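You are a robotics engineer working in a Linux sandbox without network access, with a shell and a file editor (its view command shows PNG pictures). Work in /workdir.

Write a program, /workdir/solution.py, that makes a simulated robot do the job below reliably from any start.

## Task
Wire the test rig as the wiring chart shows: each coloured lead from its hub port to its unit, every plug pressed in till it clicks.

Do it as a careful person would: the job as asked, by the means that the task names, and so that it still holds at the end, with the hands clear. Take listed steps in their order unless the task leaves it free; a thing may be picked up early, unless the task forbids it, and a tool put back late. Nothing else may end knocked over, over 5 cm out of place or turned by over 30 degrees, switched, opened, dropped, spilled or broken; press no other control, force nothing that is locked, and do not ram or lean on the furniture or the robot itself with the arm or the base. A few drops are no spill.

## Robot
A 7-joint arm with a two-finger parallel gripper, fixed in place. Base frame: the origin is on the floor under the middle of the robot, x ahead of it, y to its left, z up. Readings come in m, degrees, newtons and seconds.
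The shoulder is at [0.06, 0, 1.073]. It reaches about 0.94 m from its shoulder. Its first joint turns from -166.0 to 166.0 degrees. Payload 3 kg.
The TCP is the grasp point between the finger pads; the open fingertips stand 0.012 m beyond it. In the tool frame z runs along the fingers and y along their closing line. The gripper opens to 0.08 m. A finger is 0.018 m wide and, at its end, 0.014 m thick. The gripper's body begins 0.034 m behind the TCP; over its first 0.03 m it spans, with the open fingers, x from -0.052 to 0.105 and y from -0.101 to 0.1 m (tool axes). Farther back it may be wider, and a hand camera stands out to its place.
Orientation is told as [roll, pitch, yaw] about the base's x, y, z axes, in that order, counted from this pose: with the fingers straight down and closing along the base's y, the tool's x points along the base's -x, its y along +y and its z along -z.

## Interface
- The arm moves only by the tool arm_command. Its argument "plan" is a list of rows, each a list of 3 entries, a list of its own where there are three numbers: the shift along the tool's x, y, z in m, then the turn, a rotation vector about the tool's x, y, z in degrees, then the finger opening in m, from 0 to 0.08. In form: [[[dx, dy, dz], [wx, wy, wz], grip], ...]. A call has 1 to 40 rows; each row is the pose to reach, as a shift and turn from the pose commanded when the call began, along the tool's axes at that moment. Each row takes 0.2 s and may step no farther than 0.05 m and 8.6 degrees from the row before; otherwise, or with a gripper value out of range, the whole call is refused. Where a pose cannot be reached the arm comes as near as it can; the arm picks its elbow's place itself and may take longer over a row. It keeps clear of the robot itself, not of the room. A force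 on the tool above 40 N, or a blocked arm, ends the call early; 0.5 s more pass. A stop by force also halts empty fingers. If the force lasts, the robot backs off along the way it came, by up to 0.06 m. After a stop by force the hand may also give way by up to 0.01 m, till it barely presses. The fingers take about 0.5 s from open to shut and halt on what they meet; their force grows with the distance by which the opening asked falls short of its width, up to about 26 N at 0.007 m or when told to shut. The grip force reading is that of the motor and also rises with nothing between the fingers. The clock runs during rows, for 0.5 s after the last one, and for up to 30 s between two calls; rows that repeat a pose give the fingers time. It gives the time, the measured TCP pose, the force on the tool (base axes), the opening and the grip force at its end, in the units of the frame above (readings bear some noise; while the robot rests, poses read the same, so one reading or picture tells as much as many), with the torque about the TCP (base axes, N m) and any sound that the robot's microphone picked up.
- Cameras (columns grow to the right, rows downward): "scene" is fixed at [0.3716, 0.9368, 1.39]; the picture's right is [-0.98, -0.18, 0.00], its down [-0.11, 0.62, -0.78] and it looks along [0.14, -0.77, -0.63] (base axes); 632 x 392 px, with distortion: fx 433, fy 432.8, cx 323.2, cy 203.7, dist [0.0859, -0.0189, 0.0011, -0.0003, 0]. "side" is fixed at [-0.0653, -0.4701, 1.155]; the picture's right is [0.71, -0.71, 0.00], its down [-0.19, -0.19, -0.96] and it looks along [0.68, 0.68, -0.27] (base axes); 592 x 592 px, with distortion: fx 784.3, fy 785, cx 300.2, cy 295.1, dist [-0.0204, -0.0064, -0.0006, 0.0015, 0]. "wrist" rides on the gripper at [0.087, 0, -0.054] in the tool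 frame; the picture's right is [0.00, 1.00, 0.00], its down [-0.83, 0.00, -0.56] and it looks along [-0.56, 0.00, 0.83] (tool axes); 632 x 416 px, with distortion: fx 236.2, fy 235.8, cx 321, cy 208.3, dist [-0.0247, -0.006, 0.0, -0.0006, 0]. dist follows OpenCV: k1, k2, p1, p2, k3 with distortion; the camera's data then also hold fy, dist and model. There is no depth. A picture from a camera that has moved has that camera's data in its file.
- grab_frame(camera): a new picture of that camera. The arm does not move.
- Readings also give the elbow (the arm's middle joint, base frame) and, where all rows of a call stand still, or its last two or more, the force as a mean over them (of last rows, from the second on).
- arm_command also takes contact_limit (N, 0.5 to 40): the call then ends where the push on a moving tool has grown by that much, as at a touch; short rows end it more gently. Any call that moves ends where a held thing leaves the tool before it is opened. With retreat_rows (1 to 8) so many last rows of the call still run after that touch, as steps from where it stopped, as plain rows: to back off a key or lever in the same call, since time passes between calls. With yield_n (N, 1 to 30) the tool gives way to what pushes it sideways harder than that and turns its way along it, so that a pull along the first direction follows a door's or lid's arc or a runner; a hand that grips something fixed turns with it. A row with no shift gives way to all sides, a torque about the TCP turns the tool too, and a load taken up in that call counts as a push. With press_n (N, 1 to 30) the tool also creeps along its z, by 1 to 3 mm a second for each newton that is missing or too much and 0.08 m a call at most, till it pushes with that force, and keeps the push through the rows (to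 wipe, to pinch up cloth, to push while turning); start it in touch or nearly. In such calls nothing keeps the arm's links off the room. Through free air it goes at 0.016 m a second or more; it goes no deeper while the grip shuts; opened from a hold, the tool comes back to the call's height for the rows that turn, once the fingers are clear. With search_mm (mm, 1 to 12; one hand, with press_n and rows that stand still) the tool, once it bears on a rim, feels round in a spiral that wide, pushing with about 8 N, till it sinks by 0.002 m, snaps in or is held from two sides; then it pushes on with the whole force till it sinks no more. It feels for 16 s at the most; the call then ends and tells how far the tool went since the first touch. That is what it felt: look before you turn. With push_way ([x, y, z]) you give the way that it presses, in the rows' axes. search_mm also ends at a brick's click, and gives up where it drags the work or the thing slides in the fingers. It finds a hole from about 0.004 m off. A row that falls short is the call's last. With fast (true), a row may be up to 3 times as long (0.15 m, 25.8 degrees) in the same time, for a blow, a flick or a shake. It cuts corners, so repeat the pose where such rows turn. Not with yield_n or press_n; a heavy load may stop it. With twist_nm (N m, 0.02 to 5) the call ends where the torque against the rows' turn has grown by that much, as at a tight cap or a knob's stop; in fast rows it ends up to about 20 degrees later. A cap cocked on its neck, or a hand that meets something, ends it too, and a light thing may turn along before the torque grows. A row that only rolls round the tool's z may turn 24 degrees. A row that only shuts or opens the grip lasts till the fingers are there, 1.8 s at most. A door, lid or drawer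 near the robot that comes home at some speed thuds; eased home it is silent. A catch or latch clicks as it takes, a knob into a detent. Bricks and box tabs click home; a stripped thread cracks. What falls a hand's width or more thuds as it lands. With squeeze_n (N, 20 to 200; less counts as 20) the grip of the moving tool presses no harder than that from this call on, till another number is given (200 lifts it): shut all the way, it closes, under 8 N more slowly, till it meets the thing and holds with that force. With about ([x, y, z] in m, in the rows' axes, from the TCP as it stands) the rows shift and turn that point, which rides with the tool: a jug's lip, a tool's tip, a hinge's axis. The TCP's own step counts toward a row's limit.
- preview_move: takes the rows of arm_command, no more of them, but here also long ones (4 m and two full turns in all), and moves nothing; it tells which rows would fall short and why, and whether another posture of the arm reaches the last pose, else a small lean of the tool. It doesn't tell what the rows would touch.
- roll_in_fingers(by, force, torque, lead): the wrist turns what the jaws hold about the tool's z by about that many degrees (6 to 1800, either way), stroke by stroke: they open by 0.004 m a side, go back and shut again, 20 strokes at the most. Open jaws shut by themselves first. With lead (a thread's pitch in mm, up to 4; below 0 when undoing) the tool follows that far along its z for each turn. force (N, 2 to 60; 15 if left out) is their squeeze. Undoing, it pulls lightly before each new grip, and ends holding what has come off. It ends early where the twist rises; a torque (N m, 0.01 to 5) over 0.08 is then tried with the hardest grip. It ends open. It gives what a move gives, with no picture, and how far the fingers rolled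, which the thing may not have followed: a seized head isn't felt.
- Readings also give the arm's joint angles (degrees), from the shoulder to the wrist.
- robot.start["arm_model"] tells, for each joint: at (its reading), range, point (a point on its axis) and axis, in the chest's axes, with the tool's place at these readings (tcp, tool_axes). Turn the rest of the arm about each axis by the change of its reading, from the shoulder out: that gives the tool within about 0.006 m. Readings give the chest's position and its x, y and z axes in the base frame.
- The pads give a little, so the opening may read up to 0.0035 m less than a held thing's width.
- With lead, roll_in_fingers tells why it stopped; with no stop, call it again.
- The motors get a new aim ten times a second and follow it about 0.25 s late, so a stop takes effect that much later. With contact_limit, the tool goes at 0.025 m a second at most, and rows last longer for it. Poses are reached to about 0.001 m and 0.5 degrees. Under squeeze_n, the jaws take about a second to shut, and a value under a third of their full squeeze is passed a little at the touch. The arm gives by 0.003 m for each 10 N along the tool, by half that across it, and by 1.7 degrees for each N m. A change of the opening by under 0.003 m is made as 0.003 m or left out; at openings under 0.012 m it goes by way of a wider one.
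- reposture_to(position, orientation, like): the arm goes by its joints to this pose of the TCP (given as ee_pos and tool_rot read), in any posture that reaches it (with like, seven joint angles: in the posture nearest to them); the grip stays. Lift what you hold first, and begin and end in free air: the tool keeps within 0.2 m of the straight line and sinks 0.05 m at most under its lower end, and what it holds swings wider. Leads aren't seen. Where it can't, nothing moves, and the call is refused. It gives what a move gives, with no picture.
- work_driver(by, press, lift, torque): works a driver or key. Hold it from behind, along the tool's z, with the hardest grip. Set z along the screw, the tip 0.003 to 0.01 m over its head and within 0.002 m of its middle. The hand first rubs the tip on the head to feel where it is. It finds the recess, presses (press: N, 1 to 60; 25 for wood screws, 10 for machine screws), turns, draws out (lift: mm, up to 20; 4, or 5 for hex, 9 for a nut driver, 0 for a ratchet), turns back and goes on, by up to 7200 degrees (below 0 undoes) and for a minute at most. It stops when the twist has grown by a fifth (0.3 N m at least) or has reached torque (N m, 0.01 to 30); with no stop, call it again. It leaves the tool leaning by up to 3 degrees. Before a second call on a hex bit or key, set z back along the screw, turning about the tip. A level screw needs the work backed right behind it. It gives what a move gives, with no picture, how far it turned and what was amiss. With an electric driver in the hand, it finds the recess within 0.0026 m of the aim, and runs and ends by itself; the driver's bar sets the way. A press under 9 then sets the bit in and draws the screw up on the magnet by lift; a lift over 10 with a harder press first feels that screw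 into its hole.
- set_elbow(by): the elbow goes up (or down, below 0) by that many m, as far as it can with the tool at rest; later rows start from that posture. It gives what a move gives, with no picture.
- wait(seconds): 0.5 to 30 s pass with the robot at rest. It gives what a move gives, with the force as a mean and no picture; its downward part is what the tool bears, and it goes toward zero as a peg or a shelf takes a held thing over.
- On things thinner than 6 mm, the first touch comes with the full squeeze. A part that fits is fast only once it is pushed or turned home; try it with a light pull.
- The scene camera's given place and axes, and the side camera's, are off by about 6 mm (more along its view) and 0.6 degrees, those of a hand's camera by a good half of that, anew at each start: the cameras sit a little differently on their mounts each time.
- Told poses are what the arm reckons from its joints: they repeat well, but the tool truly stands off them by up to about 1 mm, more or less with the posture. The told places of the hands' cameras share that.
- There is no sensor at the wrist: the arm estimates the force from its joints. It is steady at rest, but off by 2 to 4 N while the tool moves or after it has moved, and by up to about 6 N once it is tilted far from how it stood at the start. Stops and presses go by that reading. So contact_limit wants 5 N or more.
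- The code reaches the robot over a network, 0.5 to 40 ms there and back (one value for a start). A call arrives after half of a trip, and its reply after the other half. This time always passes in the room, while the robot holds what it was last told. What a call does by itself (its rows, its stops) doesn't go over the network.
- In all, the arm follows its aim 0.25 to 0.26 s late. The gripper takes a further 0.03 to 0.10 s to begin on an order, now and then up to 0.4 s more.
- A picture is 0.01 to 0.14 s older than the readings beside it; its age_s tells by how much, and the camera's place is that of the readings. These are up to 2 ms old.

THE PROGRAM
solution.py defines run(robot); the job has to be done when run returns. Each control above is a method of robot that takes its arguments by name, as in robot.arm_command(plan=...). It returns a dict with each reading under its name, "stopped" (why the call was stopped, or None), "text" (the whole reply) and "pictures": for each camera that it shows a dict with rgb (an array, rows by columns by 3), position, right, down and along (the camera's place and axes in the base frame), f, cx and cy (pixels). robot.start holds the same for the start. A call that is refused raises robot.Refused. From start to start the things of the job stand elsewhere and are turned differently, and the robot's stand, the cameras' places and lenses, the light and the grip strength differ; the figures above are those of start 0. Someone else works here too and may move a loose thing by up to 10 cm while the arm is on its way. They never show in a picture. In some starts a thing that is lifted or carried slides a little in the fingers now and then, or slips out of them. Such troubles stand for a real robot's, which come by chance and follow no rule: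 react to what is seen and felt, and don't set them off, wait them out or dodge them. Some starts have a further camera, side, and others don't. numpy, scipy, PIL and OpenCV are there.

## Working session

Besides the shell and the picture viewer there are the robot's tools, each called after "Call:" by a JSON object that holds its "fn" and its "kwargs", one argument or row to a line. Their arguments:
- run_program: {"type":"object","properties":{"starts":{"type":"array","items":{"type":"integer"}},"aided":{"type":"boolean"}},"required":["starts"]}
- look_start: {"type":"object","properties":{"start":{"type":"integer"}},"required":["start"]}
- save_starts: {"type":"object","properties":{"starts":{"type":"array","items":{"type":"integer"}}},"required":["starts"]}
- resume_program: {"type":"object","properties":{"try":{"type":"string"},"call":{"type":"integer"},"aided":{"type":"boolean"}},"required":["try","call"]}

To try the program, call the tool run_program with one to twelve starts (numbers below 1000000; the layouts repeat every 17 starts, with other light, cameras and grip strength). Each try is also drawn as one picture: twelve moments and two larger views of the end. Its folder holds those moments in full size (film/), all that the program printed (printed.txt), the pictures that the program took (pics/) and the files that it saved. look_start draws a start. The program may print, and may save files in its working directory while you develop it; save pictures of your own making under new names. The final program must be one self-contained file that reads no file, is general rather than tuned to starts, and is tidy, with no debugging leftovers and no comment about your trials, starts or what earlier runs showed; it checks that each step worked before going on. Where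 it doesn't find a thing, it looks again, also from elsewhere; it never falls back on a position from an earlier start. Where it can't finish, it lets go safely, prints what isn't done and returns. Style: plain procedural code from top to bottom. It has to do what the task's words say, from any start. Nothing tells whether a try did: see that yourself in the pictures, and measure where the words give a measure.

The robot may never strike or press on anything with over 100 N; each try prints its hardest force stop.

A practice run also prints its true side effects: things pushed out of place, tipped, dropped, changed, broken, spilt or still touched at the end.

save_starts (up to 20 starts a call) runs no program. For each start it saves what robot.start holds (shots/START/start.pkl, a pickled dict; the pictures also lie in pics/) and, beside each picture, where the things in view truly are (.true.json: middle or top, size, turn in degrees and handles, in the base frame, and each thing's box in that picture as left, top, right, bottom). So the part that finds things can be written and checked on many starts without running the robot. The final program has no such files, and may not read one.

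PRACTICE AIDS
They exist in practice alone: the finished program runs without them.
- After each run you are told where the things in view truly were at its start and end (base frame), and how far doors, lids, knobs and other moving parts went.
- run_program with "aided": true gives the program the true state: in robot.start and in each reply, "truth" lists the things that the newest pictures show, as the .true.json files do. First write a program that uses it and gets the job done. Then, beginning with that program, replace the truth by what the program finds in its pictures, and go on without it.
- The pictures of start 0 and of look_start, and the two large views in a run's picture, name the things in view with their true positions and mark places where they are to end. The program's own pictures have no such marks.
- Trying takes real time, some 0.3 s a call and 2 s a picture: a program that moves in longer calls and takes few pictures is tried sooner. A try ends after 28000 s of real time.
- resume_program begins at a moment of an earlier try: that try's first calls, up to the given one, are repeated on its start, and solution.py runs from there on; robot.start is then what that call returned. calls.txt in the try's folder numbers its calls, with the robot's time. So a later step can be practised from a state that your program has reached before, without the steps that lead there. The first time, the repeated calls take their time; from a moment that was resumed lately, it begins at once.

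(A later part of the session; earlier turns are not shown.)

```bash
cd /workdir && cat src/70_insert.py
```

```text
# ---------------------------------------------------------------- plugging in

def held_tip(held):
    return held["pivot"] + about_y(held["angle"])[:, 2] * held["length"]


def upright_at(job, held, point, swing=0.0):
    """The tool pose that holds the plug upright with its tip at a point of the rig."""
    axes = tool_axes(job["rig"][3] + swing, held["angle"])
    return from_rig(job["rig"], point) - axes @ held_tip(held), axes


def over_rig(job, x, y, z, lean):
    return from_rig(job["rig"], [x, y, z]), tool_axes(job["rig"][3], lean)


def hop(job, place, axes):
    """Carries the plug across the rig: low along a column, higher for a turn, and over the cables to a far column."""
    across = abs((place - job["aim"][0]) @ about_z(job["rig"][3])[:, 1])
    height = 0.17 if across > 0.065 else 0.075 if job["aim"][1][:, 1] @ axes[:, 1] < 0.94 else 0.046
    return move_through(job, route(job, place, axes, job["rig"][2] + height), speed=0.07)


def free_column(job, socket):
    """The place along the hub, nearest to a socket, where no plug stands."""
    return COLUMNS[min(set(range(5)) - job["seated"], key=lambda port: abs(COLUMNS[port] - SOCKETS[socket, 1]))]


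def bring_lead(job, column, landing, **caution):
    """Lifts a whole lead clear, and lays its free end down before the hub on the way to the rig."""
    place, axes = job["aim"]
    high = within_reach(np.r_[place[:2], job["rig"][2] + 0.41] - 0.04 * axes[:, 2] * [1, 1, 0], axes)
    return (move_through(job, [(place + 0.03 * UP, axes), high], speed=0.12, **caution)
            and move_through(job, route(job, *over_rig(job, -0.22, landing, 0.4, 15), 0))
            and move_through(job, [over_rig(job, -0.225, landing, 0.215, 15), over_rig(job, -0.15, (landing + column) / 2, 0.15, 12),
                                   over_rig(job, -0.08, column, 0.14, 5)], speed=0.11))


def bring_end(job, column):
    """Raises the free end of a lead before the hub, and takes it along to a column."""
    x, y, z = to_rig(job["rig"], job["aim"][0])
    height = 0.06 if x < HUB_FRONT - 0.02 else 0.09
    return move_through(job, [(from_rig(job["rig"], [x, y, max(z + 0.02, height - 0.03)]), None),
                              over_rig(job, -0.14, (y + column) / 2, height, 10), over_rig(job, -0.115, column, 0.08, 10)], speed=0.08)


def move_in_light_grip(job, place, axes):
    """Moves with the grip so light that the plug can turn between the pads, then grips hard. Tells whether it was light."""
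    hard = job["reading"]["grasp_force"]
    set_grip(job, job["reading"]["gripper_width"] - 0.0007)
    light = move(job, place, axes, speed=0.013, spin=8) and 0.03 * hard < job["reading"]["grasp_force"] < 0.4 * hard
    set_grip(job, 0)
    return light


def tip_on_edge(job, held, column):
    """Turns a plug that lies across the fingers nose down, by lowering its tail on the hub's front edge in a light grip."""
    def beside_edge(z):
        place, axes = over_rig(job, HUB_FRONT - 0.0125, column, z, 0)
        return place - axes @ held["pivot"], axes

    move_through(job, [beside_edge(0.05), beside_edge(0.012)], speed=0.08)
    done = move_in_light_grip(job, *beside_edge(-0.015))
    TP(job, held['colour'], 'tipped')
    held["angle"] = 48.0
    return move(job, *beside_edge(0.08), speed=0.08) and done


def square_up(job, held, column, lean):
    """Draws the nose against the back of the hub in a light grip, till the plug is upright with its tip at a known place."""
    face = HUB_BACK + PLUGS[held["colour"]]["nose"][1 - held["side"]] / 2
    askew = np.radians(max(held["angle"] - FULL_LEAN, 0))
    behind, deep = face + 0.013 + held["length"] * np.sin(askew), -0.009 - held["length"] * (1 - np.cos(askew))
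    held["angle"] = lean
    for _ in range(3):
        before = job["rig"]
        if not (holding(job, held["colour"]) and hop(job, *upright_at(job, dict(held, angle=FULL_LEAN), [behind, column, 0.02]))):
            break
        settle(job)
        track_rig(job, look(job))
        if np.linalg.norm(job["rig"][:2] - before[:2]) > 0.005:
            break
        TP(job, held['colour'], 'carried')
        move(job, *upright_at(job, dict(held, angle=FULL_LEAN), [behind, column, deep]), speed=0.03)
        light = move_in_light_grip(job, *upright_at(job, held, [face, column, -0.006]))
        TP(job, held['colour'], 'wiped')
        move_through(job, [upright_at(job, held, [face + 0.002, column, z]) for z in (-0.005, 0.012)], speed=0.03)
        if light and job["followed"] and grip_side(job, held["colour"], 0.0007) == held["side"]:
            settle(job)
            return True
    return False


def lean_on(job, place, axes, lead):
    """Aims the tool that far below where it is, over a place. The arm is a spring: about 2 N for each mm that it lags."""
    send(job, [(np.r_[place[:2], job["pose"][0][2] - lead], axes)] * 2)
    DBG('lean', lead, 'depth', 1000 * (place[2] - job['pose'][0][2]), np.round(np.array(job['reading']['contact_force']) @ about_z(job['rig'][3]), 1), np.round(np.array(job['reading']['wrist_torque']) @ about_z(job['rig'][3]), 2), job['sounds'])
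    return place[2] - job["pose"][0][2]


def feel_length(job, held, socket, swing):
    """Touches the flat beside a socket with the tip. Gives by how much the plug sticks out less than was thought."""
    place, axes = upright_at(job, held, SOCKETS[socket] + [-0.015, 0, 0], swing)
    hop(job, place + 0.001 * UP, axes)
    depth = place[2] - job["pose"][0][2]
    for _ in range(5):
        if not job["followed"]:
            return np.inf
        before, depth = depth, lean_on(job, place, axes, 0.003)
        if depth - before < 0.0009 or depth > 0.006:
            break
    DBG('felt', 1000 * depth)
    move(job, place + (0.004 - depth) * UP, axes, speed=0.04)
    return depth


def force_on_tool(job):
    return np.array(job["reading"].get("mean force", job["reading"]["contact_force"]))


def rock(job, held, degrees):
    """Rocks the plug to and fro about its nose under the present push, which frees it where it binds."""
    place, axes = job["aim"]
    nose = place + axes @ held_tip(held) + 0.003 * UP
    turns = [turn(axes[:, 1] * np.radians(degrees * share)) for share in (0.7, 1, 1, 0, -0.7, -1, -1, 0, 0)]
    send(job, [(nose + tilt @ (place - nose), tilt @ axes) for tilt in turns])
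    TP(job, held['colour'], 'rocked')


def press_home(job, held, place, axes, rest):
    """Presses an entered plug down, giving way sideways, until it clicks. Where it binds, it is pressed harder and rocked."""
    lead = 0.008
    for stroke in range(10):
        force, height = force_on_tool(job) - rest, job["pose"][0][2]
        if "snap" in job["sounds"] or force[2] > 30 or lead > 0.0165 or not job["followed"]:
            break
        place = place + np.clip(0.00012 * force, -0.0005, 0.0005) * [1, 1, 0]
        lean_on(job, place, axes, lead)
        if stroke > 1 and job["followed"] and "snap" not in job["sounds"]:
            rock(job, held, min(1 + stroke, 7))
        lead += 0.0012 * (height - job["pose"][0][2] < 0.0015)
    lean_on(job, place, axes, 0)
    return "snap" in job["sounds"]


def draw_out(job, held, pull):
    """Raises the plug from a socket with no more than that pull, rocking it where it binds. Tells whether it came free."""
    start, rest = job["aim"][0], force_on_tool(job)
    for _ in range(4):
        if move(job, start + 0.025 * UP, speed=0.015, contact_limit=pull) and rest[2] - force_on_tool(job)[2] < 8:
            return True
        move(job, start, speed=0.015)
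        rock(job, held, 6)
    return False


def push_in(job, held, socket, swing):
    """Feels for the socket round its expected place, and presses the plug home. Tells whether it clicked."""
    job["sounds"].discard("snap")
    for dx, dy in ((0, 0), (0, 1), (0, -1), (-1, 0), (1, 0), (-1, 1), (-1, -1), (1, 1), (1, -1)):
        place, axes = upright_at(job, held, SOCKETS[socket] + 0.0016 * np.array([dx, dy, 0]), swing)
        send(job, [(place + 0.003 * UP, axes)] * 2)
        if not (job["followed"] and holding(job, held["colour"])):
            break
        rest = force_on_tool(job)
        if any(lean_on(job, place, axes, lead) > 0.0024 for lead in (0.006, 0.005, 0.006)):
            DBG('ENTERED', dx, dy)
            return press_home(job, held, place, axes, rest)
        TP(job, held['colour'], 'missed')
        send(job, [(place + 0.003 * UP, axes)])
    return False


def choose_stance(job, held, socket):
    """The turn about the plug and the lean with which the hand has room at a socket, or None."""
    swings = (0, 70, -45, 90, 30, -25) if PLUGS[held["colour"]]["round"] else (0,) if held["side"] else (90, -90)
    seat = SOCKETS[socket] - UP * (PLUGS[held["colour"]]["nose"][2] - 0.004)
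    for lean in (FULL_LEAN, 20, 12, 5):
        for swing in swings:
            place, axes = upright_at(job, dict(held, angle=lean), seat, swing)
            if room_for(job, place[None], axes[None], 0.025) is not None:
                return swing, lean
    return None


def insert(job, held, socket):
    """From over the hub: sets the held plug upright and presses it into its socket. Tells whether it clicked."""
    column = free_column(job, socket)
    held["side"] = grip_side(job, held["colour"])
    if held["side"] is None or not track_rig(job, look(job)):
        return False
    stance = choose_stance(job, held, socket)
    DBG('stance', *(stance or (None, None)))
    if stance is None or held["angle"] > WIPE_RANGE and not tip_on_edge(job, held, column):
        return False
    for slack in (0.002, 0.004):
        if not square_up(job, held, column, stance[1]):
            break
        short = feel_length(job, held, socket, stance[0])
        if abs(short) > 0.0058:
            break
        held["length"] -= short
        if abs(short) < slack:
            if push_in(job, held, socket, stance[0]):
                TP(job, held['colour'], 'pressed')
                return True
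            if not draw_out(job, held, 9):
                let_go(job)
    hop(job, *over_rig(job, -0.1, column, 0.1, 10))
    track_rig(job, look(job))
    return False


def put_down(job, colour, y):
    """Lays the held plug on the bench before the hub."""
    move_through(job, route(job, *over_rig(job, -0.15, y, 0.005, 0), job["rig"][2] + 0.07), speed=0.08)
    move(job, *over_rig(job, -0.15, y, BENCH_Z + 0.025, 0), contact_limit=6)
    let_go(job)
    job["left_at"][colour] = y


def drag_clear(job, colour, plug, y):
    """Pinches an awkward plug anyhow, or its cable, and lays it where it can be gripped squarely. Tells whether it did."""
    heading, nose = job["rig"][3], plug["axes"][:, 2]
    options = [(abs(tool_axes(heading + swing)[:, 1] @ nose) + 40 * abs(along) + 80 * rise + abs(lean) / 60,
                plug["place"] + along * nose + rise * UP, tool_axes(heading + swing, lean))
               for swing in range(-90, 91, 15) for lean in (0, 15, -15, 30) for along in (0, 0.008, -0.008, -0.02, -0.03)
               for rise in (0.003, 0.007, 0.01)]
    _, places, tools = map(np.array, zip(*sorted(options, key=lambda option: option[0])))
    free = room_for(job, places, tools, 0.03)
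    DBG('! drag', free)
    if free is None or not travel(job, places[free] + 0.025 * UP, tools[free], 0.03):
        return False
    move(job, places[free], speed=0.02, contact_limit=7)
    if set_grip(job, 0) < 0.0015:
        let_go(job)
        return False
    put_down(job, colour, y)
    return True
```

```bash
cd /workdir && cat src/60_grasp.py src/90_run.py
```

```text
# ---------------------------------------------------------------- picking a plug up

def box_points(low, high, step):
    return np.stack(np.meshgrid(*[np.linspace(a, b, int(np.ceil((b - a) / step)) + 1) for a, b in zip(low, high)]), -1).reshape(-1, 3)


def hand_points(opening):
    """Points on the fingertips, and on the rest of the hand with some room to spare, in the tool frame."""
    inner = opening / 2
    finger = np.r_[box_points((-0.009, inner - 0.005, -0.006), (0.009, inner + 0.0145, 0.012), 0.01),
                   box_points((-0.012, inner + 0.012, -0.022), (0.012, inner + 0.03, -0.022), 0.012)]
    return np.r_[finger, finger * [1, -1, 1],
                 box_points((-0.021, -0.104, -0.031), (0.021, 0.104, -0.031), 0.016),
                 box_points((-0.033, -0.104, -0.045), (0.033, 0.104, -0.045), 0.022),
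                 box_points((-0.056, -0.021, -0.09), (-0.056, 0.021, -0.047), 0.015),
                 box_points((0.072, -0.017, -0.085), (0.12, 0.017, -0.04), 0.016),
                 box_points((-0.05, -0.05, -0.25), (0.05, 0.05, -0.1), 0.1)]


def skyline(job, points):
    """The height of the known things (bench, rig, seated plugs, chart) under each point."""
    x, y, _ = np.moveaxis(to_rig(job["rig"], points), -1, 0)
    height = np.full(x.shape, BENCH_Z + 0.001)
    for front, back, top in ((-BOARD_X, BOARD_X, BOARD_Z), (HUB_FRONT, HUB_BACK, 0), (UNIT_FRONT, UNIT_BACK, 0), (0.052, BOARD_X, 0.029)):
        height[(x > front - 0.002) & (x < back + 0.002) & (np.abs(y) < BOARD_Y + 0.002)] = top
    for socket in job["seated"]:
        height[np.hypot(x - SOCKETS[socket, 0], y - SOCKETS[socket, 1]) < 0.012] = 2 * HALF_BODY + RELIEF
    x, y, _ = np.moveaxis(to_rig(job["chart"], points), -1, 0)
    chart = np.minimum(BENCH_Z + CHART_SLOPE * (x - CHART_FOOT), CHART_TOP + 0.02)
    return job["rig"][2] + np.maximum(height, np.where(np.abs(y) < CHART_HALF + 0.01, chart, -1))


def room_for(job, places, axes, opening, floor=0.0):
    """The index of the first of many tool poses that the arm reaches with the hand clear of the known things, or None."""
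    points = hand_points(opening) @ np.swapaxes(axes, 1, 2) + places[:, None]
    for k in np.flatnonzero((points[..., 2] > np.maximum(skyline(job, points), floor)).all(1)):
        last_joint, from_flip = wrist_state(places[k], axes[k])
        if stretch(places[k], axes[k]) < 0.712 and -200 < last_joint < 138 and from_flip > 0.05:
            return k
    return None


def plan_grasp(job, colour, place, axes):
    """The best grip on the rear of a plug's body: (cost, tool place, tool axes, opening), or None."""
    plug = PLUGS[colour]
    opening = np.hypot(*plug["size"]) + 0.004 if not plug["round"] else plug["size"][1] + 0.011
    floor = min(place[2] - plug["size"][0] / 2 - 0.0005, job["rig"][2] + BENCH_Z + 0.005)
    diagonal = np.degrees(np.arctan2(*plug["size"]))
    narrow_side = 2 if job["wiring"][colour][0] in job["seated"] else 6
    options = []
    for roll in range(0, 360, 6):
        frame = axes @ about_z(roll)
        askew = 0 if plug["round"] else abs((roll + 90) % 180 - 90)
        if abs(frame[2, 1]) > 0.65:
            continue
        for angle in range(35, 111, 5):
            tool = frame @ about_y(-angle)
            for shallow in (0.0, 0.003, 0.005, 0.0065, 0.0075, 0.0085):
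                cost = (abs(angle - 43) / 20 + 2 * (angle > WIPE_RANGE) + 80 * shallow + 3 * abs(frame[2, 1])
                        + min((3 * askew / diagonal) ** 2, narrow_side + (3 * (90 - askew) / (90 - diagonal)) ** 2)
                        + 2 * (1 + tool[2, 2]) - 0.2 * tool[:, 1] @ about_z(job["rig"][3])[:, 1])
                if tool[2, 2] < -0.66:
                    options.append((cost, place + frame @ [shallow, 0, -0.006] - tool @ PAD_MIDDLE, tool, opening))
    options.sort(key=lambda option: option[0])
    for first in range(0, len(options), 100):
        some = options[first:first + 100]
        free = room_for(job, np.array([o[1] for o in some]), np.array([o[2] for o in some]), opening, floor)
        if free is not None:
            return some[free]
    return None


def over_board(job, point):
    return (np.abs(to_rig(job["rig"], point)[:2]) < [BOARD_X + 0.01, BOARD_Y + 0.01]).all()


def loose_guesses(job, picture, colour):
    """Plug guesses but for those on the chart or in a socket; those beside the rig come first."""
    eye, rig = camera_pose(picture)[0], job["rig"]
    seated = from_rig(rig, SOCKETS[sorted(job["seated"])] + UP * HALF_BODY)
    kept = []
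    for place, heading, score in plug_guesses(picture, colour, rig[2] + BOARD_Z):
        sight = unit(place - eye)
        behind, along, _ = to_rig(job["chart"], place)
        in_socket = (np.linalg.norm(np.cross(seated - eye, sight), axis=1) < 0.01).any()
        if not in_socket and not (behind > CHART_FOOT and abs(along) < CHART_HALF + 0.1):
            on_rig = over_board(job, place) or over_board(job, place + sight * 0.055 / sight[2])
            kept.append((0.4 * on_rig - score, place, heading, score))
    return [guess[1:] for guess in sorted(kept, key=lambda guess: guess[0])]


def inspect(job, colour, spot, way, again=True):
    """Looks at a spot from both sides of the way that a plug lies there. Gives the loose plugs of that colour."""
    pictures = [view(job, spot + about_z(way)[:, 1] * side, job["rig"][3], -10, 0.22, 0.08) for side in (0.07, -0.07)]
    raise_elbow(job)
    track_rig(job, pictures[0])
    plugs = []
    for order in (1, -1):
        for guess in loose_guesses(job, pictures[::order][0], colour)[:4]:
            if plugs and guess[2] < 0.5 or len(plugs) == 2:
                continue
            place, axes, scores = lying_plug(pictures[::order], colour, guess)
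            DBG('fit', colour, to_rig(job['rig'], place), axes[:, 2] @ about_z(job['rig'][3]), axes[2, 1], guess[2], scores)
            least = 0.7 if colour != "white" else 0.9 if over_board(job, place) else 0.86
            if scores.mean() < least or scores.min() < 0.55:
                continue
            if again and not plugs and abs(axes[:, 2] @ about_z(way)[:, 1]) > 0.75:
                DBG('! again')
                plugs = inspect(job, colour, place, np.degrees(np.arctan2(axes[1, 2], axes[0, 2])), False)
                if plugs:
                    return plugs
            flat = -0.17 < axes[2, 2] < 0.3 and place[2] < job["rig"][2] + BENCH_Z + 0.015
            place, axes = sharpen(pictures, colour, place, axes, flat)
            plugs.append(dict(place=place, axes=axes, flat=flat, pictures=pictures, grasp=plan_grasp(job, colour, place, axes)))
            VS(job, colour, place, axes, plugs[-1]['grasp'])
        if plugs:
            break
    return plugs


def find_loose_plugs(job, colour):
    """Looks where a plug was last left, if anywhere, and then over the rig and the bench all round it."""
    rig, heading = job["rig"], job["chart"][3]
    stations = [(0, -0.22), (-0.1, -0.03), (0.03, 0.03), (0, 0.22), (0.05, -0.42)]
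    plugs = []
    if colour in job["left_at"]:
        plugs = inspect(job, colour, from_rig(rig, [-0.14, job["left_at"][colour], BOARD_Z]), rig[3])
        stations.insert(2, stations.pop(0))
    for ahead, aside in stations:
        if plugs:
            break
        picture = view(job, rig[:3] + about_z(heading) @ [ahead, aside, 0], heading, -18, 0.33, 0.08)
        track_rig(job, picture)
        for guess in loose_guesses(job, picture, colour)[:2]:
            if not plugs and guess[2] > 0.4:
                plugs = inspect(job, colour, *guess[:2])
    return plugs


def holding(job, colour):
    size = PLUGS[colour]["size"]
    return job["grip"] == 0 and size[0] - 0.0021 < job["reading"]["gripper_width"] < np.hypot(*size) + 0.003


def grip_side(job, colour, slack=0.0013):
    """Across which of its axes (0 or 1) the fingers hold the plug's body, or None if they don't."""
    misfit = np.abs(job["reading"]["gripper_width"] + 0.0008 - np.array(PLUGS[colour]["size"]))
    return None if misfit.min() > slack + 0.0005 * PLUGS[colour]["round"] else int(misfit[1] <= misfit[0])


def pick(job, colour, plug):
    """Takes a last look and grips the plug. Gives how it sits in the hand, or None."""
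    _, spot, tool, opening = plug["grasp"]
    if not travel(job, spot - 0.035 * tool[:, 2] + 0.008 * UP, tool, opening):
        return None
    picture = look(job)
    across = np.linalg.svd([plug["place"] - camera_pose(picture)[0]])[2][1:]
    place, axes, score = fit_plug([picture], colour, plug["place"], plug["axes"], np.c_[0.002 * across, np.zeros((2, 3))])
    DBG('last look', score, 1000 * (place - plug['place']), 'tool z', tool[:, 2] @ about_z(job['rig'][3]), 'y', tool[:, 1] @ about_z(job['rig'][3]))
    if score[0] < (0.6 if colour == "white" else 0.3) or np.linalg.norm(place - plug["place"]) > 0.004:
        return None
    place, axes = sharpen(plug["pictures"] + [picture], colour, place, axes, plug["flat"])
    grasp = plan_grasp(job, colour, place, axes)
    VS(job, colour, place, axes, grasp)
    if grasp is None or angle_between(tool, grasp[2]) > 25:
        return None
    _, spot, tool, _ = grasp
    move(job, spot + 0.006 * UP, tool, speed=0.04)
    settle(job)
    move(job, spot, tool, speed=0.01, contact_limit=6)
    if job["pose"][0][2] > spot[2] + 0.001:
        move(job, spot, speed=0.01, contact_limit=8)
    if job["pose"][0][2] > spot[2] + 0.003:
        DBG('! blocked')
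        back_off(job)
        return None
    spot, tool = job["pose"]
    set_grip(job, 0)
    if not holding(job, colour):
        let_go(job)
        return None
    middle, nose = (place - spot) @ tool * [1, 0, 1], unit(axes[:, 2] @ tool * [1, 0, 1])
    pivot = middle + nose * ((PAD_MIDDLE - middle) @ nose)
    held = dict(colour=colour, side=grip_side(job, colour), pivot=pivot, angle=np.degrees(np.arctan2(nose[0], nose[2])),
                length=(middle - pivot) @ nose + HALF_BODY + PLUGS[colour]["nose"][2])
    DBG('held', held)
    TP(job, colour, 'picked')
    return held


def back_off(job):
    place, axes = job["aim"]
    move(job, place + 0.012 * UP - 0.07 * axes[:, 2], speed=0.08)


def let_go(job):
    set_grip(job, max(job["reading"]["gripper_width"], 0.012) + 0.012)
    back_off(job)


# ---------------------------------------------------------------- the job

def lead_order(wiring):
    """An order that keeps the hub port before each unit empty till that unit is plugged, at least for the flat plugs."""
    left, order = list(wiring), []
    while left:
        order.append(min(left, key=lambda colour: sum(2 - PLUGS[other]["round"] for other in left
                                                      if other != colour and wiring[other][0] == 5 + wiring[colour][1])))
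        left.remove(order[-1])
    return order


def seat_doubts(job):
    """For each plug that has clicked: by how much its place looks more like the bare socket than like the plug."""
    pictures = [view(job, from_rig(job["rig"], [0, side, 0]), job["rig"][3], 0, 0.22, 0.13) for side in (0.07, -0.07)]
    track_rig(job, pictures[1])
    details = [plan_view(picture, job["rig"])[0] for picture in pictures]
    doubts = {}
    for colour, sockets in job["wiring"].items():
        for socket in job["seated"].intersection(sockets):
            seat = from_rig(job["rig"], SOCKETS[socket] + UP * HALF_BODY)
            plug = fit_plug(pictures, colour, seat, tool_axes(job["rig"][3]), np.diag([0.001, 0.001, 0.001, 0.04, 0.04, 0]))[2]
            bare = [cv2.matchTemplate(detail[plan_window(centre, half + 0.002)], patch, cv2.TM_CCOEFF_NORMED).max()
                    for centre, half, patch in job["marks"] if (centre == SOCKETS[socket]).all() for detail in details]
            doubts[colour, socket] = max(bare, default=0.5) - plug.max()
            DBG('seat', colour, socket, plug, np.array(bare))
    DBG('! doubts', {k[1]: round(float(v), 2) for k, v in doubts.items() if v > -0.1})
    return doubts


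def grip_seated(job, colour, socket):
    """Grips the plug that should stand in a socket. Gives how it sits in the hand, or None."""
    nose = PLUGS[colour]["nose"][2]
    held = dict(colour=colour, side=1, pivot=PAD_MIDDLE, length=HALF_BODY + 0.006 + nose)
    stance = choose_stance(dict(job, seated=job["seated"] - {socket}), held, socket)
    DBG('! grip_seated', socket, stance)
    if stance is None:
        return None
    held["angle"] = stance[1]
    place, axes = upright_at(job, held, SOCKETS[socket] - UP * (nose - 0.001), stance[0])
    if travel(job, place - 0.03 * axes[:, 2] + 0.006 * UP, axes, PLUGS[colour]["size"][1] + 0.013):
        move(job, place, axes, speed=0.02, contact_limit=8)
        if np.linalg.norm(job["pose"][0] - place) < 0.004:
            set_grip(job, 0)
            TP(job, colour, 'picked')
            if holding(job, colour):
                return held
    let_go(job)
    return None


def check_seats(job):
    """Looks at the plugs that have clicked, feels for the doubtful ones and presses them again. Strikes off those that are gone."""
    doubts = seat_doubts(job)
    unexplained = "pop" in job["sounds"]
    job["sounds"].clear()
    for rank, (colour, socket) in enumerate(sorted(doubts, key=doubts.get, reverse=True)):
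        if doubts[colour, socket] > 0.3 or unexplained and rank < 3:
            if grip_seated(job, colour, socket):
                for lead in (0.006, 0.009, 0.009, 0):
                    lean_on(job, *job["aim"], lead)
                let_go(job)
            else:
                job["seated"].remove(socket)
            unexplained = unexplained and socket in job["seated"] and "snap" not in job["sounds"]


def choose_loose_plug(job, colour):
    """The loose plug that is best to grip: away from the tray's rim, and not where the fingers have failed."""
    inward = np.mean(job["taken_from"] or [SHOULDER], 0)

    def cost(plug):
        failures = sum(np.linalg.norm(plug["place"] - place) < 0.015 for place in job["failed_at"])
        return (plug["grasp"][0] if plug["grasp"] else 20) + 50 * np.linalg.norm(plug["place"] - inward) + 2 * failures

    return min(find_loose_plugs(job, colour), key=cost, default=None)


def take_loose_plug(job, colour, y):
    """Finds and grips a loose plug; one that lies badly is first dragged to y before the hub. Gives how it is held, or None."""
    unseen = failures = 0
    for _ in range(6):
        plug = choose_loose_plug(job, colour)
        unseen += plug is None
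        if unseen == 2:
            break
        if plug is None:
            continue
        held = pick(job, colour, plug) if plug["grasp"] and failures < 3 else None
        if held:
            job["taken_from"] += [] if colour in job["left_at"] else [plug["place"]]
            return held
        job["failed_at"].append(plug["place"])
        failures += 1 if plug["grasp"] else 2
        if failures > 3 and drag_clear(job, colour, plug, y):
            failures = 0
    return None


def unplug(job, colour, socket):
    """Draws a plug out of its socket. Gives how it is held, or None."""
    held = grip_seated(job, colour, socket)
    if held and not draw_out(job, held, 15):
        let_go(job)
        return None
    if held:
        job["seated"].remove(socket)
        job["sounds"].discard("pop")
    return held


def wire(job, colour):
    """Plugs a lead into its unit and then into the hub. If a loose end can't be had, the other is drawn out to begin anew."""
    at_unit, at_hub = job["wiring"][colour]
    landing = SOCKETS[at_unit, 1] + 0.04 * np.sign(SOCKETS[at_hub, 1] - SOCKETS[at_unit, 1])
    for attempt in range(8):
        if "pop" in job["sounds"]:
            check_seats(job)
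        home = [socket for socket in (at_unit, at_hub) if socket in job["seated"]]
        if len(home) == 2:
            return
        DBG('=====', f'{colour}{at_hub if home else at_unit}_{int(job["reading"]["time_s"])}')
        spare_place = SOCKETS[at_unit, 1] * 0.7 + 0.04 * (-1) ** attempt
        held = None if home == [at_hub] else take_loose_plug(job, colour, spare_place)
        if held is None and home:
            held = unplug(job, colour, home[0])
        if held is None:
            return
        if at_unit in job["seated"]:
            socket, brought = at_hub, bring_end(job, free_column(job, at_hub))
        else:
            caution = dict(contact_limit=8) if colour in job["left_at"] and job["seated"] else {}
            job["left_at"][colour] = landing
            socket, brought = at_unit, bring_lead(job, free_column(job, at_unit), landing, **caution)
        if brought and insert(job, held, socket):
            job["seated"].add(socket)
            let_go(job)
        elif holding(job, colour):
            put_down(job, colour, spare_place)
        else:
            let_go(job)


def run(robot):
    job = dict(robot=robot, grip=0.08, sounds=set(), mount=np.zeros(6), rig=np.array([0, 0, USUAL_BENCH - BENCH_Z, 0]),
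               seated=set(), taken_from=[], failed_at=[], left_at={})
    note_reading(job, robot.start)
    if not (find_rig(job) and find_chart(job)):
        print("Nothing is wired: the rig or its chart was not found.")
        return
    DBG(job['wiring'], job['rig'], job['chart'])
    for _ in range(3):
        if len(job["seated"]) < len(SOCKETS) or "pop" in job["sounds"]:
            for colour in lead_order(job["wiring"]):
                wire(job, colour)
            check_seats(job)
    travel(job, *within_reach(*over_rig(job, -0.16, 0, 0.3, 0)), 0.08)
    for colour, sockets in job["wiring"].items():
        if not job["seated"].issuperset(sockets):
            print(f"The {colour} lead is not wired.")
    KEEP(job, look(job))
```

```bash
cd /workdir && cat src/30_rig.py src/50_chart.py
```

```text
# ---------------------------------------------------------------- finding the rig

def rig_guesses(picture, top, middle=(0.5, 0.0), span=0.9, step=0.005):
    """Likely rig poses, best first: a dark bar and a row of grey blocks with a strip of wood between."""
    ticks = np.arange(-span, span, step)
    frame = np.array([middle[0], middle[1], top, 0.0])
    colours = log_colours(picture)
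    warm = colours[..., 0] - colours[..., 2]
    warm = np.minimum(warm, 3 * (colours[..., 0] - colours[..., 1]))
    warm = np.clip(warm - np.percentile(warm, 20), 0.0, 0.6)
    on_top = project(picture, level_grid(frame, ticks, ticks))
    seen = sample(np.ones_like(warm), on_top) > 0.99
    in_reach = np.linalg.norm((level_grid(frame, ticks, ticks) - SHOULDER)[..., :2], axis=-1) < 0.95
    layers = [sample(warm, project(picture, level_grid(frame, ticks, ticks, BOARD_Z))), sample(warm, on_top),
              sample(colours.mean(2), on_top)]
    layers = [np.where(seen, layer, np.median(layer[seen]) if seen.any() else 0).astype(np.float32) for layer in layers]
    half = int(0.2 / step)
    around = level_grid(np.zeros(4), *[np.arange(-half, half + 1) * step] * 2)

    def mean_over(layer, region):
        return cv2.filter2D(layer, -1, (region / region.sum()).astype(np.float32), borderType=cv2.BORDER_REPLICATE)

    found = []
    for heading in range(-96, 97, 6):
        x, y, _ = np.moveaxis(around @ about_z(heading), -1, 0)
        wide = np.abs(y) < HUB_END
        hub = wide & (x > HUB_FRONT + 0.014) & (x < HUB_BACK)
        strip = wide & (x > HUB_BACK + 0.005) & (x < UNIT_FRONT - 0.005)
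        blocks = wide & (x > UNIT_FRONT) & (x < UNIT_BACK)
        beside = (np.abs(np.abs(y) - 0.155) < 0.015) & (x > HUB_FRONT) & (x < UNIT_FRONT)
        before = wide & (np.abs(x + 0.15) < 0.015)
        wood = mean_over(layers[0], strip)
        cues = [wood - mean_over(layers[0], beside), wood - mean_over(layers[1], hub),
                wood - mean_over(layers[1], blocks),
                mean_over(layers[2], beside | before | blocks | strip) - mean_over(layers[2], hub)]
        score = np.prod(np.maximum(cues, 0), 0) * seen * in_reach
        i, j = np.unravel_index(score.argmax(), score.shape)
        found.append((score[i, j] ** 0.25, np.array([middle[0] + ticks[i], middle[1] + ticks[j], top, heading])))
    guesses = []
    for score, rig in sorted(found, key=lambda item: -item[0]):
        if score > 0.1 and all(np.linalg.norm(rig[:2] - other[:2]) > 0.04 or abs(rig[3] - other[3]) > 20 for other in guesses):
            guesses.append(rig)
    return guesses[:3]


PLAN_STEP = 0.0005
PLAN_XS, PLAN_YS = np.arange(-0.135, 0.0751, PLAN_STEP), np.arange(-0.16, 0.1601, PLAN_STEP)


def plan_view(picture, rig):
    """The sockets' plane as seen from straight above: its fine detail, and where it is in view."""
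    pixels = project(picture, level_grid(rig, PLAN_XS, PLAN_YS))
    grey = np.sqrt(picture["rgb"].astype(np.float32).mean(2) + 4)
    seen = sample(clear_of_hand(picture, 3), pixels) > 0.99
    flat = sample(grey, pixels, cv2.INTER_CUBIC) * seen
    smooth = cv2.GaussianBlur(flat, (0, 0), 6) / (cv2.GaussianBlur(seen.astype(np.float32), (0, 0), 6) + 1e-6)
    return cv2.GaussianBlur((flat - smooth) * seen, (0, 0), 1.0), seen


def plan_window(centre, half):
    i, j = int(round((centre[0] - PLAN_XS[0]) / PLAN_STEP)), int(round((centre[1] - PLAN_YS[0]) / PLAN_STEP))
    a, b = (int(round(size / PLAN_STEP)) for size in half)
    return slice(i - a, i + a + 1), slice(j - b, j + b + 1)


def roundness(detail):
    """How much each place is the middle of a small outline that looks the same when turned half round."""
    gx, gy = cv2.Sobel(detail, -1, 0, 1)[::2, ::2], cv2.Sobel(detail, -1, 1, 0)[::2, ::2]
    size = np.hypot(gx, gy)
    gx, gy = (g / (size + 2 * np.median(size) + 1e-6) for g in (gx, gy))
    votes = np.zeros((2,) + gx.shape, np.float32)
    for a in range(0, 8):
        for b in range(-9, 10):
            if a > 0 or b > 0:
                for k, g in enumerate((gx, gy)):
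                    votes[k] -= np.roll(g, (a, b), (0, 1)) * np.roll(g, (-a, -b), (0, 1))
    energy = [cv2.boxFilter(g * g, -1, (19, 15), normalize=False) / 2 + 1.5 for g in (gx, gy)]
    return np.minimum(votes[0] / energy[0], votes[1] / energy[1])


def socket_middles(picture, rig):
    """Rig-frame points where the sockets' middles appear, near where they are expected, and which were seen."""
    detail, seen = plan_view(picture, rig)
    points, good = SOCKETS.copy(), np.zeros(len(SOCKETS), bool)
    for k, socket in enumerate(SOCKETS):
        inner, outer = plan_window(socket, (0.009, 0.011)), plan_window(socket, (0.013, 0.015))
        peak, score = fine_peak(cv2.matchTemplate(detail[outer], detail[inner][::-1, ::-1].copy(), cv2.TM_CCOEFF_NORMED))
        points[k, :2] += (peak - 8) * PLAN_STEP / 2
        good[k] = score > 0.55 and seen[inner].all() and np.abs(peak - 8).max() < 7.5
    return points, good


def fit_sockets(picture, rig):
    """Lays the pattern of ten sockets on a close picture. Gives the rig pose and the picture fitted to it, or None."""
    votes = cv2.GaussianBlur(cv2.dilate(roundness(plan_view(picture, rig)[0]), np.ones((3, 3))), (0, 0), 1)
    votes = np.pad(votes, 30)
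    best = (-1.0, None)
    for scale in np.arange(0.92, 1.081, 0.01):
        for angle in np.arange(-8, 8.1, 0.5):
            spots = scale * SOCKETS @ about_z(angle).T
            index = np.round((spots[:, :2] - [PLAN_XS[0], PLAN_YS[0]]) / 0.001).astype(int) + 30
            total = sum(votes[i - 20:i + 21, j - 20:j + 21] for i, j in index)
            peak, score = fine_peak(total)
            if score > best[0]:
                best = (score, spots + np.r_[(peak - 20) * 0.001, 0])
    points, good = best[1], np.ones(len(SOCKETS), bool)
    fitted = dict(picture)
    for _ in range(3):
        pixels = project(fitted, from_rig(rig, points[good]))
        rig = least_squares(lambda r: (project(picture, from_rig(r, SOCKETS[good])) - pixels).ravel(), rig,
                            loss="soft_l1", x_scale=[1, 1, 1, 500]).x
        fit = least_squares(lambda m: np.r_[(project(picture, from_rig(rig, SOCKETS[good]), picture["mount"] + m) - pixels).ravel(),
                                            10 * m], np.zeros(6), loss="soft_l1", f_scale=0.3)
        fitted["mount"] = picture["mount"] + fit.x
        points, good = socket_middles(fitted, rig)
        if good.sum() < 6:
            return None
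    errors = np.linalg.norm(points - SOCKETS, axis=1)
    DBG('sockets', best[0], good.sum(), errors * 1000, rig)
    return (rig, fitted) if (good & (errors < 0.0006)).sum() >= 6 else None


def learn_marks(picture, rig):
    """Remembers how each socket and each half of its label look, to find the rig again by them."""
    detail, seen = plan_view(picture, rig)
    marks = []
    for socket in SOCKETS:
        for shift, half in (((0, 0), (0.009, 0.011)), ((-0.018, 0.01), (0.007, 0.011)), ((-0.018, -0.01), (0.007, 0.011))):
            centre = socket + np.r_[shift, 0]
            if seen[plan_window(centre, half)].all():
                marks.append((centre, np.array(half), detail[plan_window(centre, half)].copy()))
    return marks


def match_marks(picture, rig, marks, reach):
    """Rig-frame places of the marks that show near their expected places, and the pixels where they do."""
    detail, seen = plan_view(picture, rig)
    centres, spots = [], []
    for centre, half, patch in marks:
        if seen[plan_window(centre, half)].mean() > 0.9:
            scores = cv2.matchTemplate(detail[plan_window(centre, half + reach)], patch, cv2.TM_CCOEFF_NORMED)
            peak, score = fine_peak(scores)
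            if score > 0.62:
                centres.append(centre)
                spots.append(centre + np.r_[(peak - (len(scores) - 1) / 2) * PLAN_STEP, 0])
    if len(centres) < 4:
        return np.zeros((0, 3)), np.zeros((0, 2))
    centres, spots = np.array(centres), np.array(spots)
    agree = cv2.estimateAffinePartial2D(centres[:, :2] * 1000, spots[:, :2] * 1000, ransacReprojThreshold=1.5)[1].ravel() > 0
    return centres[agree], project(picture, from_rig(rig, spots[agree]))


def pad_edges(picture):
    """Pixels on the tips and on the backs of the two black finger pads, with the tool axis and the value that each marks."""
    place, axes = picture["tool"]
    grey = cv2.GaussianBlur(picture["rgb"].astype(np.float32).mean(2), (0, 0), 0.5)
    step = 0.0001
    ys, zs = np.arange(-0.01, 0.02, step), np.arange(-0.02, 0.028, step)
    y, z = np.meshgrid(ys, zs, indexing="ij")
    edges = []
    for side in (1, -1):
        grid = np.stack([np.full_like(y, PAD_FACE), side * (picture["opening"] / 2 + y), z], -1)
        pixels = project(picture, grid @ axes.T + place)
        face = sample(grey, pixels, cv2.INTER_CUBIC)
        level = np.log(np.maximum(face, 0) + 10)
        tip_inside, back_inside = cv2.blur(level, (20, 60)), cv2.blur(level, (130, 20))
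        rise_tip = np.roll(tip_inside, (45, -14), (0, 1)) - np.roll(tip_inside, (45, 14), (0, 1))
        rise_back = np.roll(back_inside, (-14, 85), (0, 1)) - np.roll(back_inside, (14, 85), (0, 1))
        corner = (np.minimum(rise_tip, rise_back) + 0.3 * (rise_tip + rise_back))[100:-25, 180:-25]
        i, j = np.array(np.unravel_index(corner.argmax(), corner.shape)) + [100, 180]
        if min(rise_tip[i, j], rise_back[i, j]) < 0.5:
            continue
        for axis, profile, line, value in (
                (2, face[i - 70:i - 20, j - 22:j + 23].mean(0), pixels[i - 45, j - 22:j + 23], PAD_TIP),
                (1, face[i - 18:i + 19, j - 140:j - 30].mean(1), pixels[i - 18:i + 19, j - 85],
                 side * (picture["opening"] / 2 + PAD_BACK))):
            dark = (profile[-5:].mean() - profile) / (profile[-5:].mean() - profile[:5].mean())
            at = np.clip((dark - 0.25) * 2, 0, 1).sum() - 0.5
            edges.append(([np.interp(at, np.arange(len(line)), line[:, k]) for k in (0, 1)], axis, value))
    return edges


def pad_errors(picture, edges, mount):
    """How far, in the tool frame, the seen pad edges lie from where they are."""
    place, axes = picture["tool"]
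    eye, ways = rays(dict(picture, mount=mount), [edge[0] for edge in edges])
    eye, ways = (eye - place) @ axes, ways @ axes
    points = eye + ways * ((PAD_FACE - eye[0]) / ways[:, :1])
    return np.array([point[axis] - value for point, (_, axis, value) in zip(points, edges)])


def calibrate(pictures, rig, marks, pad_weight=2000):
    """Solves for how the hand camera sits and where the rig is, from the rig's marks and the finger pads."""
    matches = [match_marks(picture, rig, marks, 0.014) for picture in pictures]
    pads = [pad_edges(picture) for picture in pictures]

    def errors(x):
        parts = [x[:3] / 0.003, x[3:6] / 0.007]
        for k, (picture, (centres, pixels), edges) in enumerate(zip(pictures, matches, pads)):
            play = x[10 + 6 * k:16 + 6 * k]
            parts += [(project(picture, from_rig(x[6:10], centres), x[:6] + play) - pixels).ravel() / 0.2,
                      play[:3] / 0.0004, play[3:] / 0.001]
            if edges:
                parts.append(pad_errors(picture, edges, x[:6]) * pad_weight)
        return np.concatenate(parts)

    fit = least_squares(errors, np.r_[np.zeros(6), rig, np.zeros(6 * len(pictures))], loss="soft_l1", f_scale=2, x_scale="jac")
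    DBG('calibrate', [len(m[0]) for m in matches], [len(p) for p in pads], fit.x[:10], 'rms', np.sqrt(np.mean(fit.fun ** 2)))
    return fit.x[:6], fit.x[6:10], [len(centres) for centres, _ in matches]


def measure_rig(job, guess):
    """Closes in on a guess, and measures both the rig and the hand camera's seat. Tells whether the rig was there."""
    overview = view(job, guess[:3], bearing(guess) - 20, -10, 0.38, 0.15)
    for rig in rig_guesses(overview, guess[2], guess[:2], 0.35)[:1]:
        middle = from_rig(rig, [-0.03, 0, 0])
        pictures = [view(job, middle, rig[3], -4, 0.18, 0.075)]
        fitted = fit_sockets(pictures[0], rig)
        if fitted:
            rig, marks = fitted[0], learn_marks(fitted[1], fitted[0])
            pictures += [view(job, middle, rig[3] + swing, -5, 0.2, 0.13) for swing in (65, -50)]
            mount, rig, counts = calibrate(pictures, rig, marks)
            if min(counts) >= 8:
                job.update(mount=mount, rig=rig, marks=marks)
                return True
    return False


def find_rig(job):
    """Tries what the fixed cameras suggest, then looks over the bench with the hand camera."""
    top = job["rig"][2]
    for camera in ("scene", "side", "scene"):
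        if camera in job["robot"].start["pictures"]:
            if any(measure_rig(job, guess) for guess in rig_guesses(look(job, camera), top)[:2]):
                return True
    return any(measure_rig(job, np.r_[about_z(way)[:2, 0] * 0.7, top, 0]) for way in (30, 0, 60, -30, -60))


def fit_marks(job, picture, rig, reach):
    """The rig pose near a given one that fits the marks in a picture, or None."""
    centres, pixels = match_marks(picture, rig, job["marks"], reach)
    if len(centres) < 5:
        return None

    def errors(x):
        return np.r_[(project(picture, from_rig(rig + np.insert(x, 2, 0), centres)) - pixels).ravel() / 0.3, x[2]]

    shift = least_squares(errors, np.zeros(3), loss="soft_l1", x_scale=[1, 1, 500]).x
    DBG('track', len(centres), shift * [1000, 1000, 1])
    return rig + np.insert(shift, 2, 0)


def track_rig(job, picture):
    """Finds the rig again in a picture, also if it has been moved. Tells whether it was seen."""
    rig = fit_marks(job, picture, job["rig"], 0.008)
    if rig is None:
        DBG('track failed')
        for guess in rig_guesses(picture, job["rig"][2], job["rig"][:2], 0.3):
            rough = fit_marks(job, picture, guess, 0.018)
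            rig = None if rough is None else fit_marks(job, picture, rough, 0.004)
            if rig is not None:
                break
    if rig is not None:
        job["rig"] = rig
    return rig is not None


# ---------------------------------------------------------------- reading the chart

def read_chart(picture, top, step=0.004):
    """Finds the chart's two rows of coloured pads. Gives its frame and each colour's (unit, hub) sockets, or None."""
    pads = []
    for colour in PLUGS:
        image = likeness(picture, colour)[0]
        blobs, ground = (cv2.morphologyEx(image, cv2.MORPH_OPEN, np.ones((size, size))) for size in (5, 17))
        pads.append(cv2.GaussianBlur(np.minimum((blobs - ground) * clear_of_hand(picture, 6), 0.7), (0, 0), 1.5))
    any_pad = np.max([pad * (0.3 if colour == "white" else 1) for colour, pad in zip(PLUGS, pads)], 0)
    eye, lens = camera_pose(picture)
    ahead = np.r_[eye[:2], top, np.degrees(np.arctan2(lens[1, 2], lens[0, 2]))]
    places = level_grid(ahead, np.arange(0.25, 0.85, step), np.arange(-0.45, 0.45, step))
    levels = {z: sample(any_pad, project(picture, places + UP * z)) for z in set(CHART_PADS[:, 2])}
    best = (-1.0, None)
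    for swing in range(-60, 61, 2):
        shifts = np.round(CHART_PADS @ about_z(swing).T / step).astype(int)
        total = sum(np.roll(levels[pad[2]], -shift[:2], (0, 1)) for pad, shift in zip(CHART_PADS, shifts))
        if total.max() > best[0]:
            best = (total.max(), np.r_[places.reshape(-1, 3)[total.argmax()], ahead[3] + swing])
    pixels = project(picture, from_rig(best[1], CHART_PADS)).reshape(2, 5, 2)
    shown = np.array([sample(cv2.dilate(pad, np.ones((3, 3))), pixels) for pad in pads])
    white = list(PLUGS).index("white")
    shown[white] = np.maximum(shown[white] - 2 * np.delete(shown, white, 0).max(0), 0)
    columns = shown.argmax(2)
    ranked = np.sort(shown, 2)
    DBG('chart', best, ranked[..., -1].min(), (ranked[..., -2] / (ranked[..., -1] + 1e-6)).max())
    if (ranked[..., -1] < 0.08 + 1.5 * ranked[..., -2]).any() or any(len(set(row)) < 5 for row in columns.T):
        return None
    return best[1], {colour: (5 + int(at_unit), int(at_hub)) for colour, (at_hub, at_unit) in zip(PLUGS, columns)}


def find_chart(job):
    """Looks about from over the rig until the chart is read."""
    for swing, back in ((-35, 0.15), (-45, 0.05), (-15, 0.1), (15, 0.15), (-70, 0.15), (50, 0.15)):
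        rig = job["rig"]
        found = read_chart(view(job, rig[:3], bearing(rig) + swing, 28, 0.27, back), rig[2])
        if found:
            job["chart"], job["wiring"] = found
            return True
    return False
```

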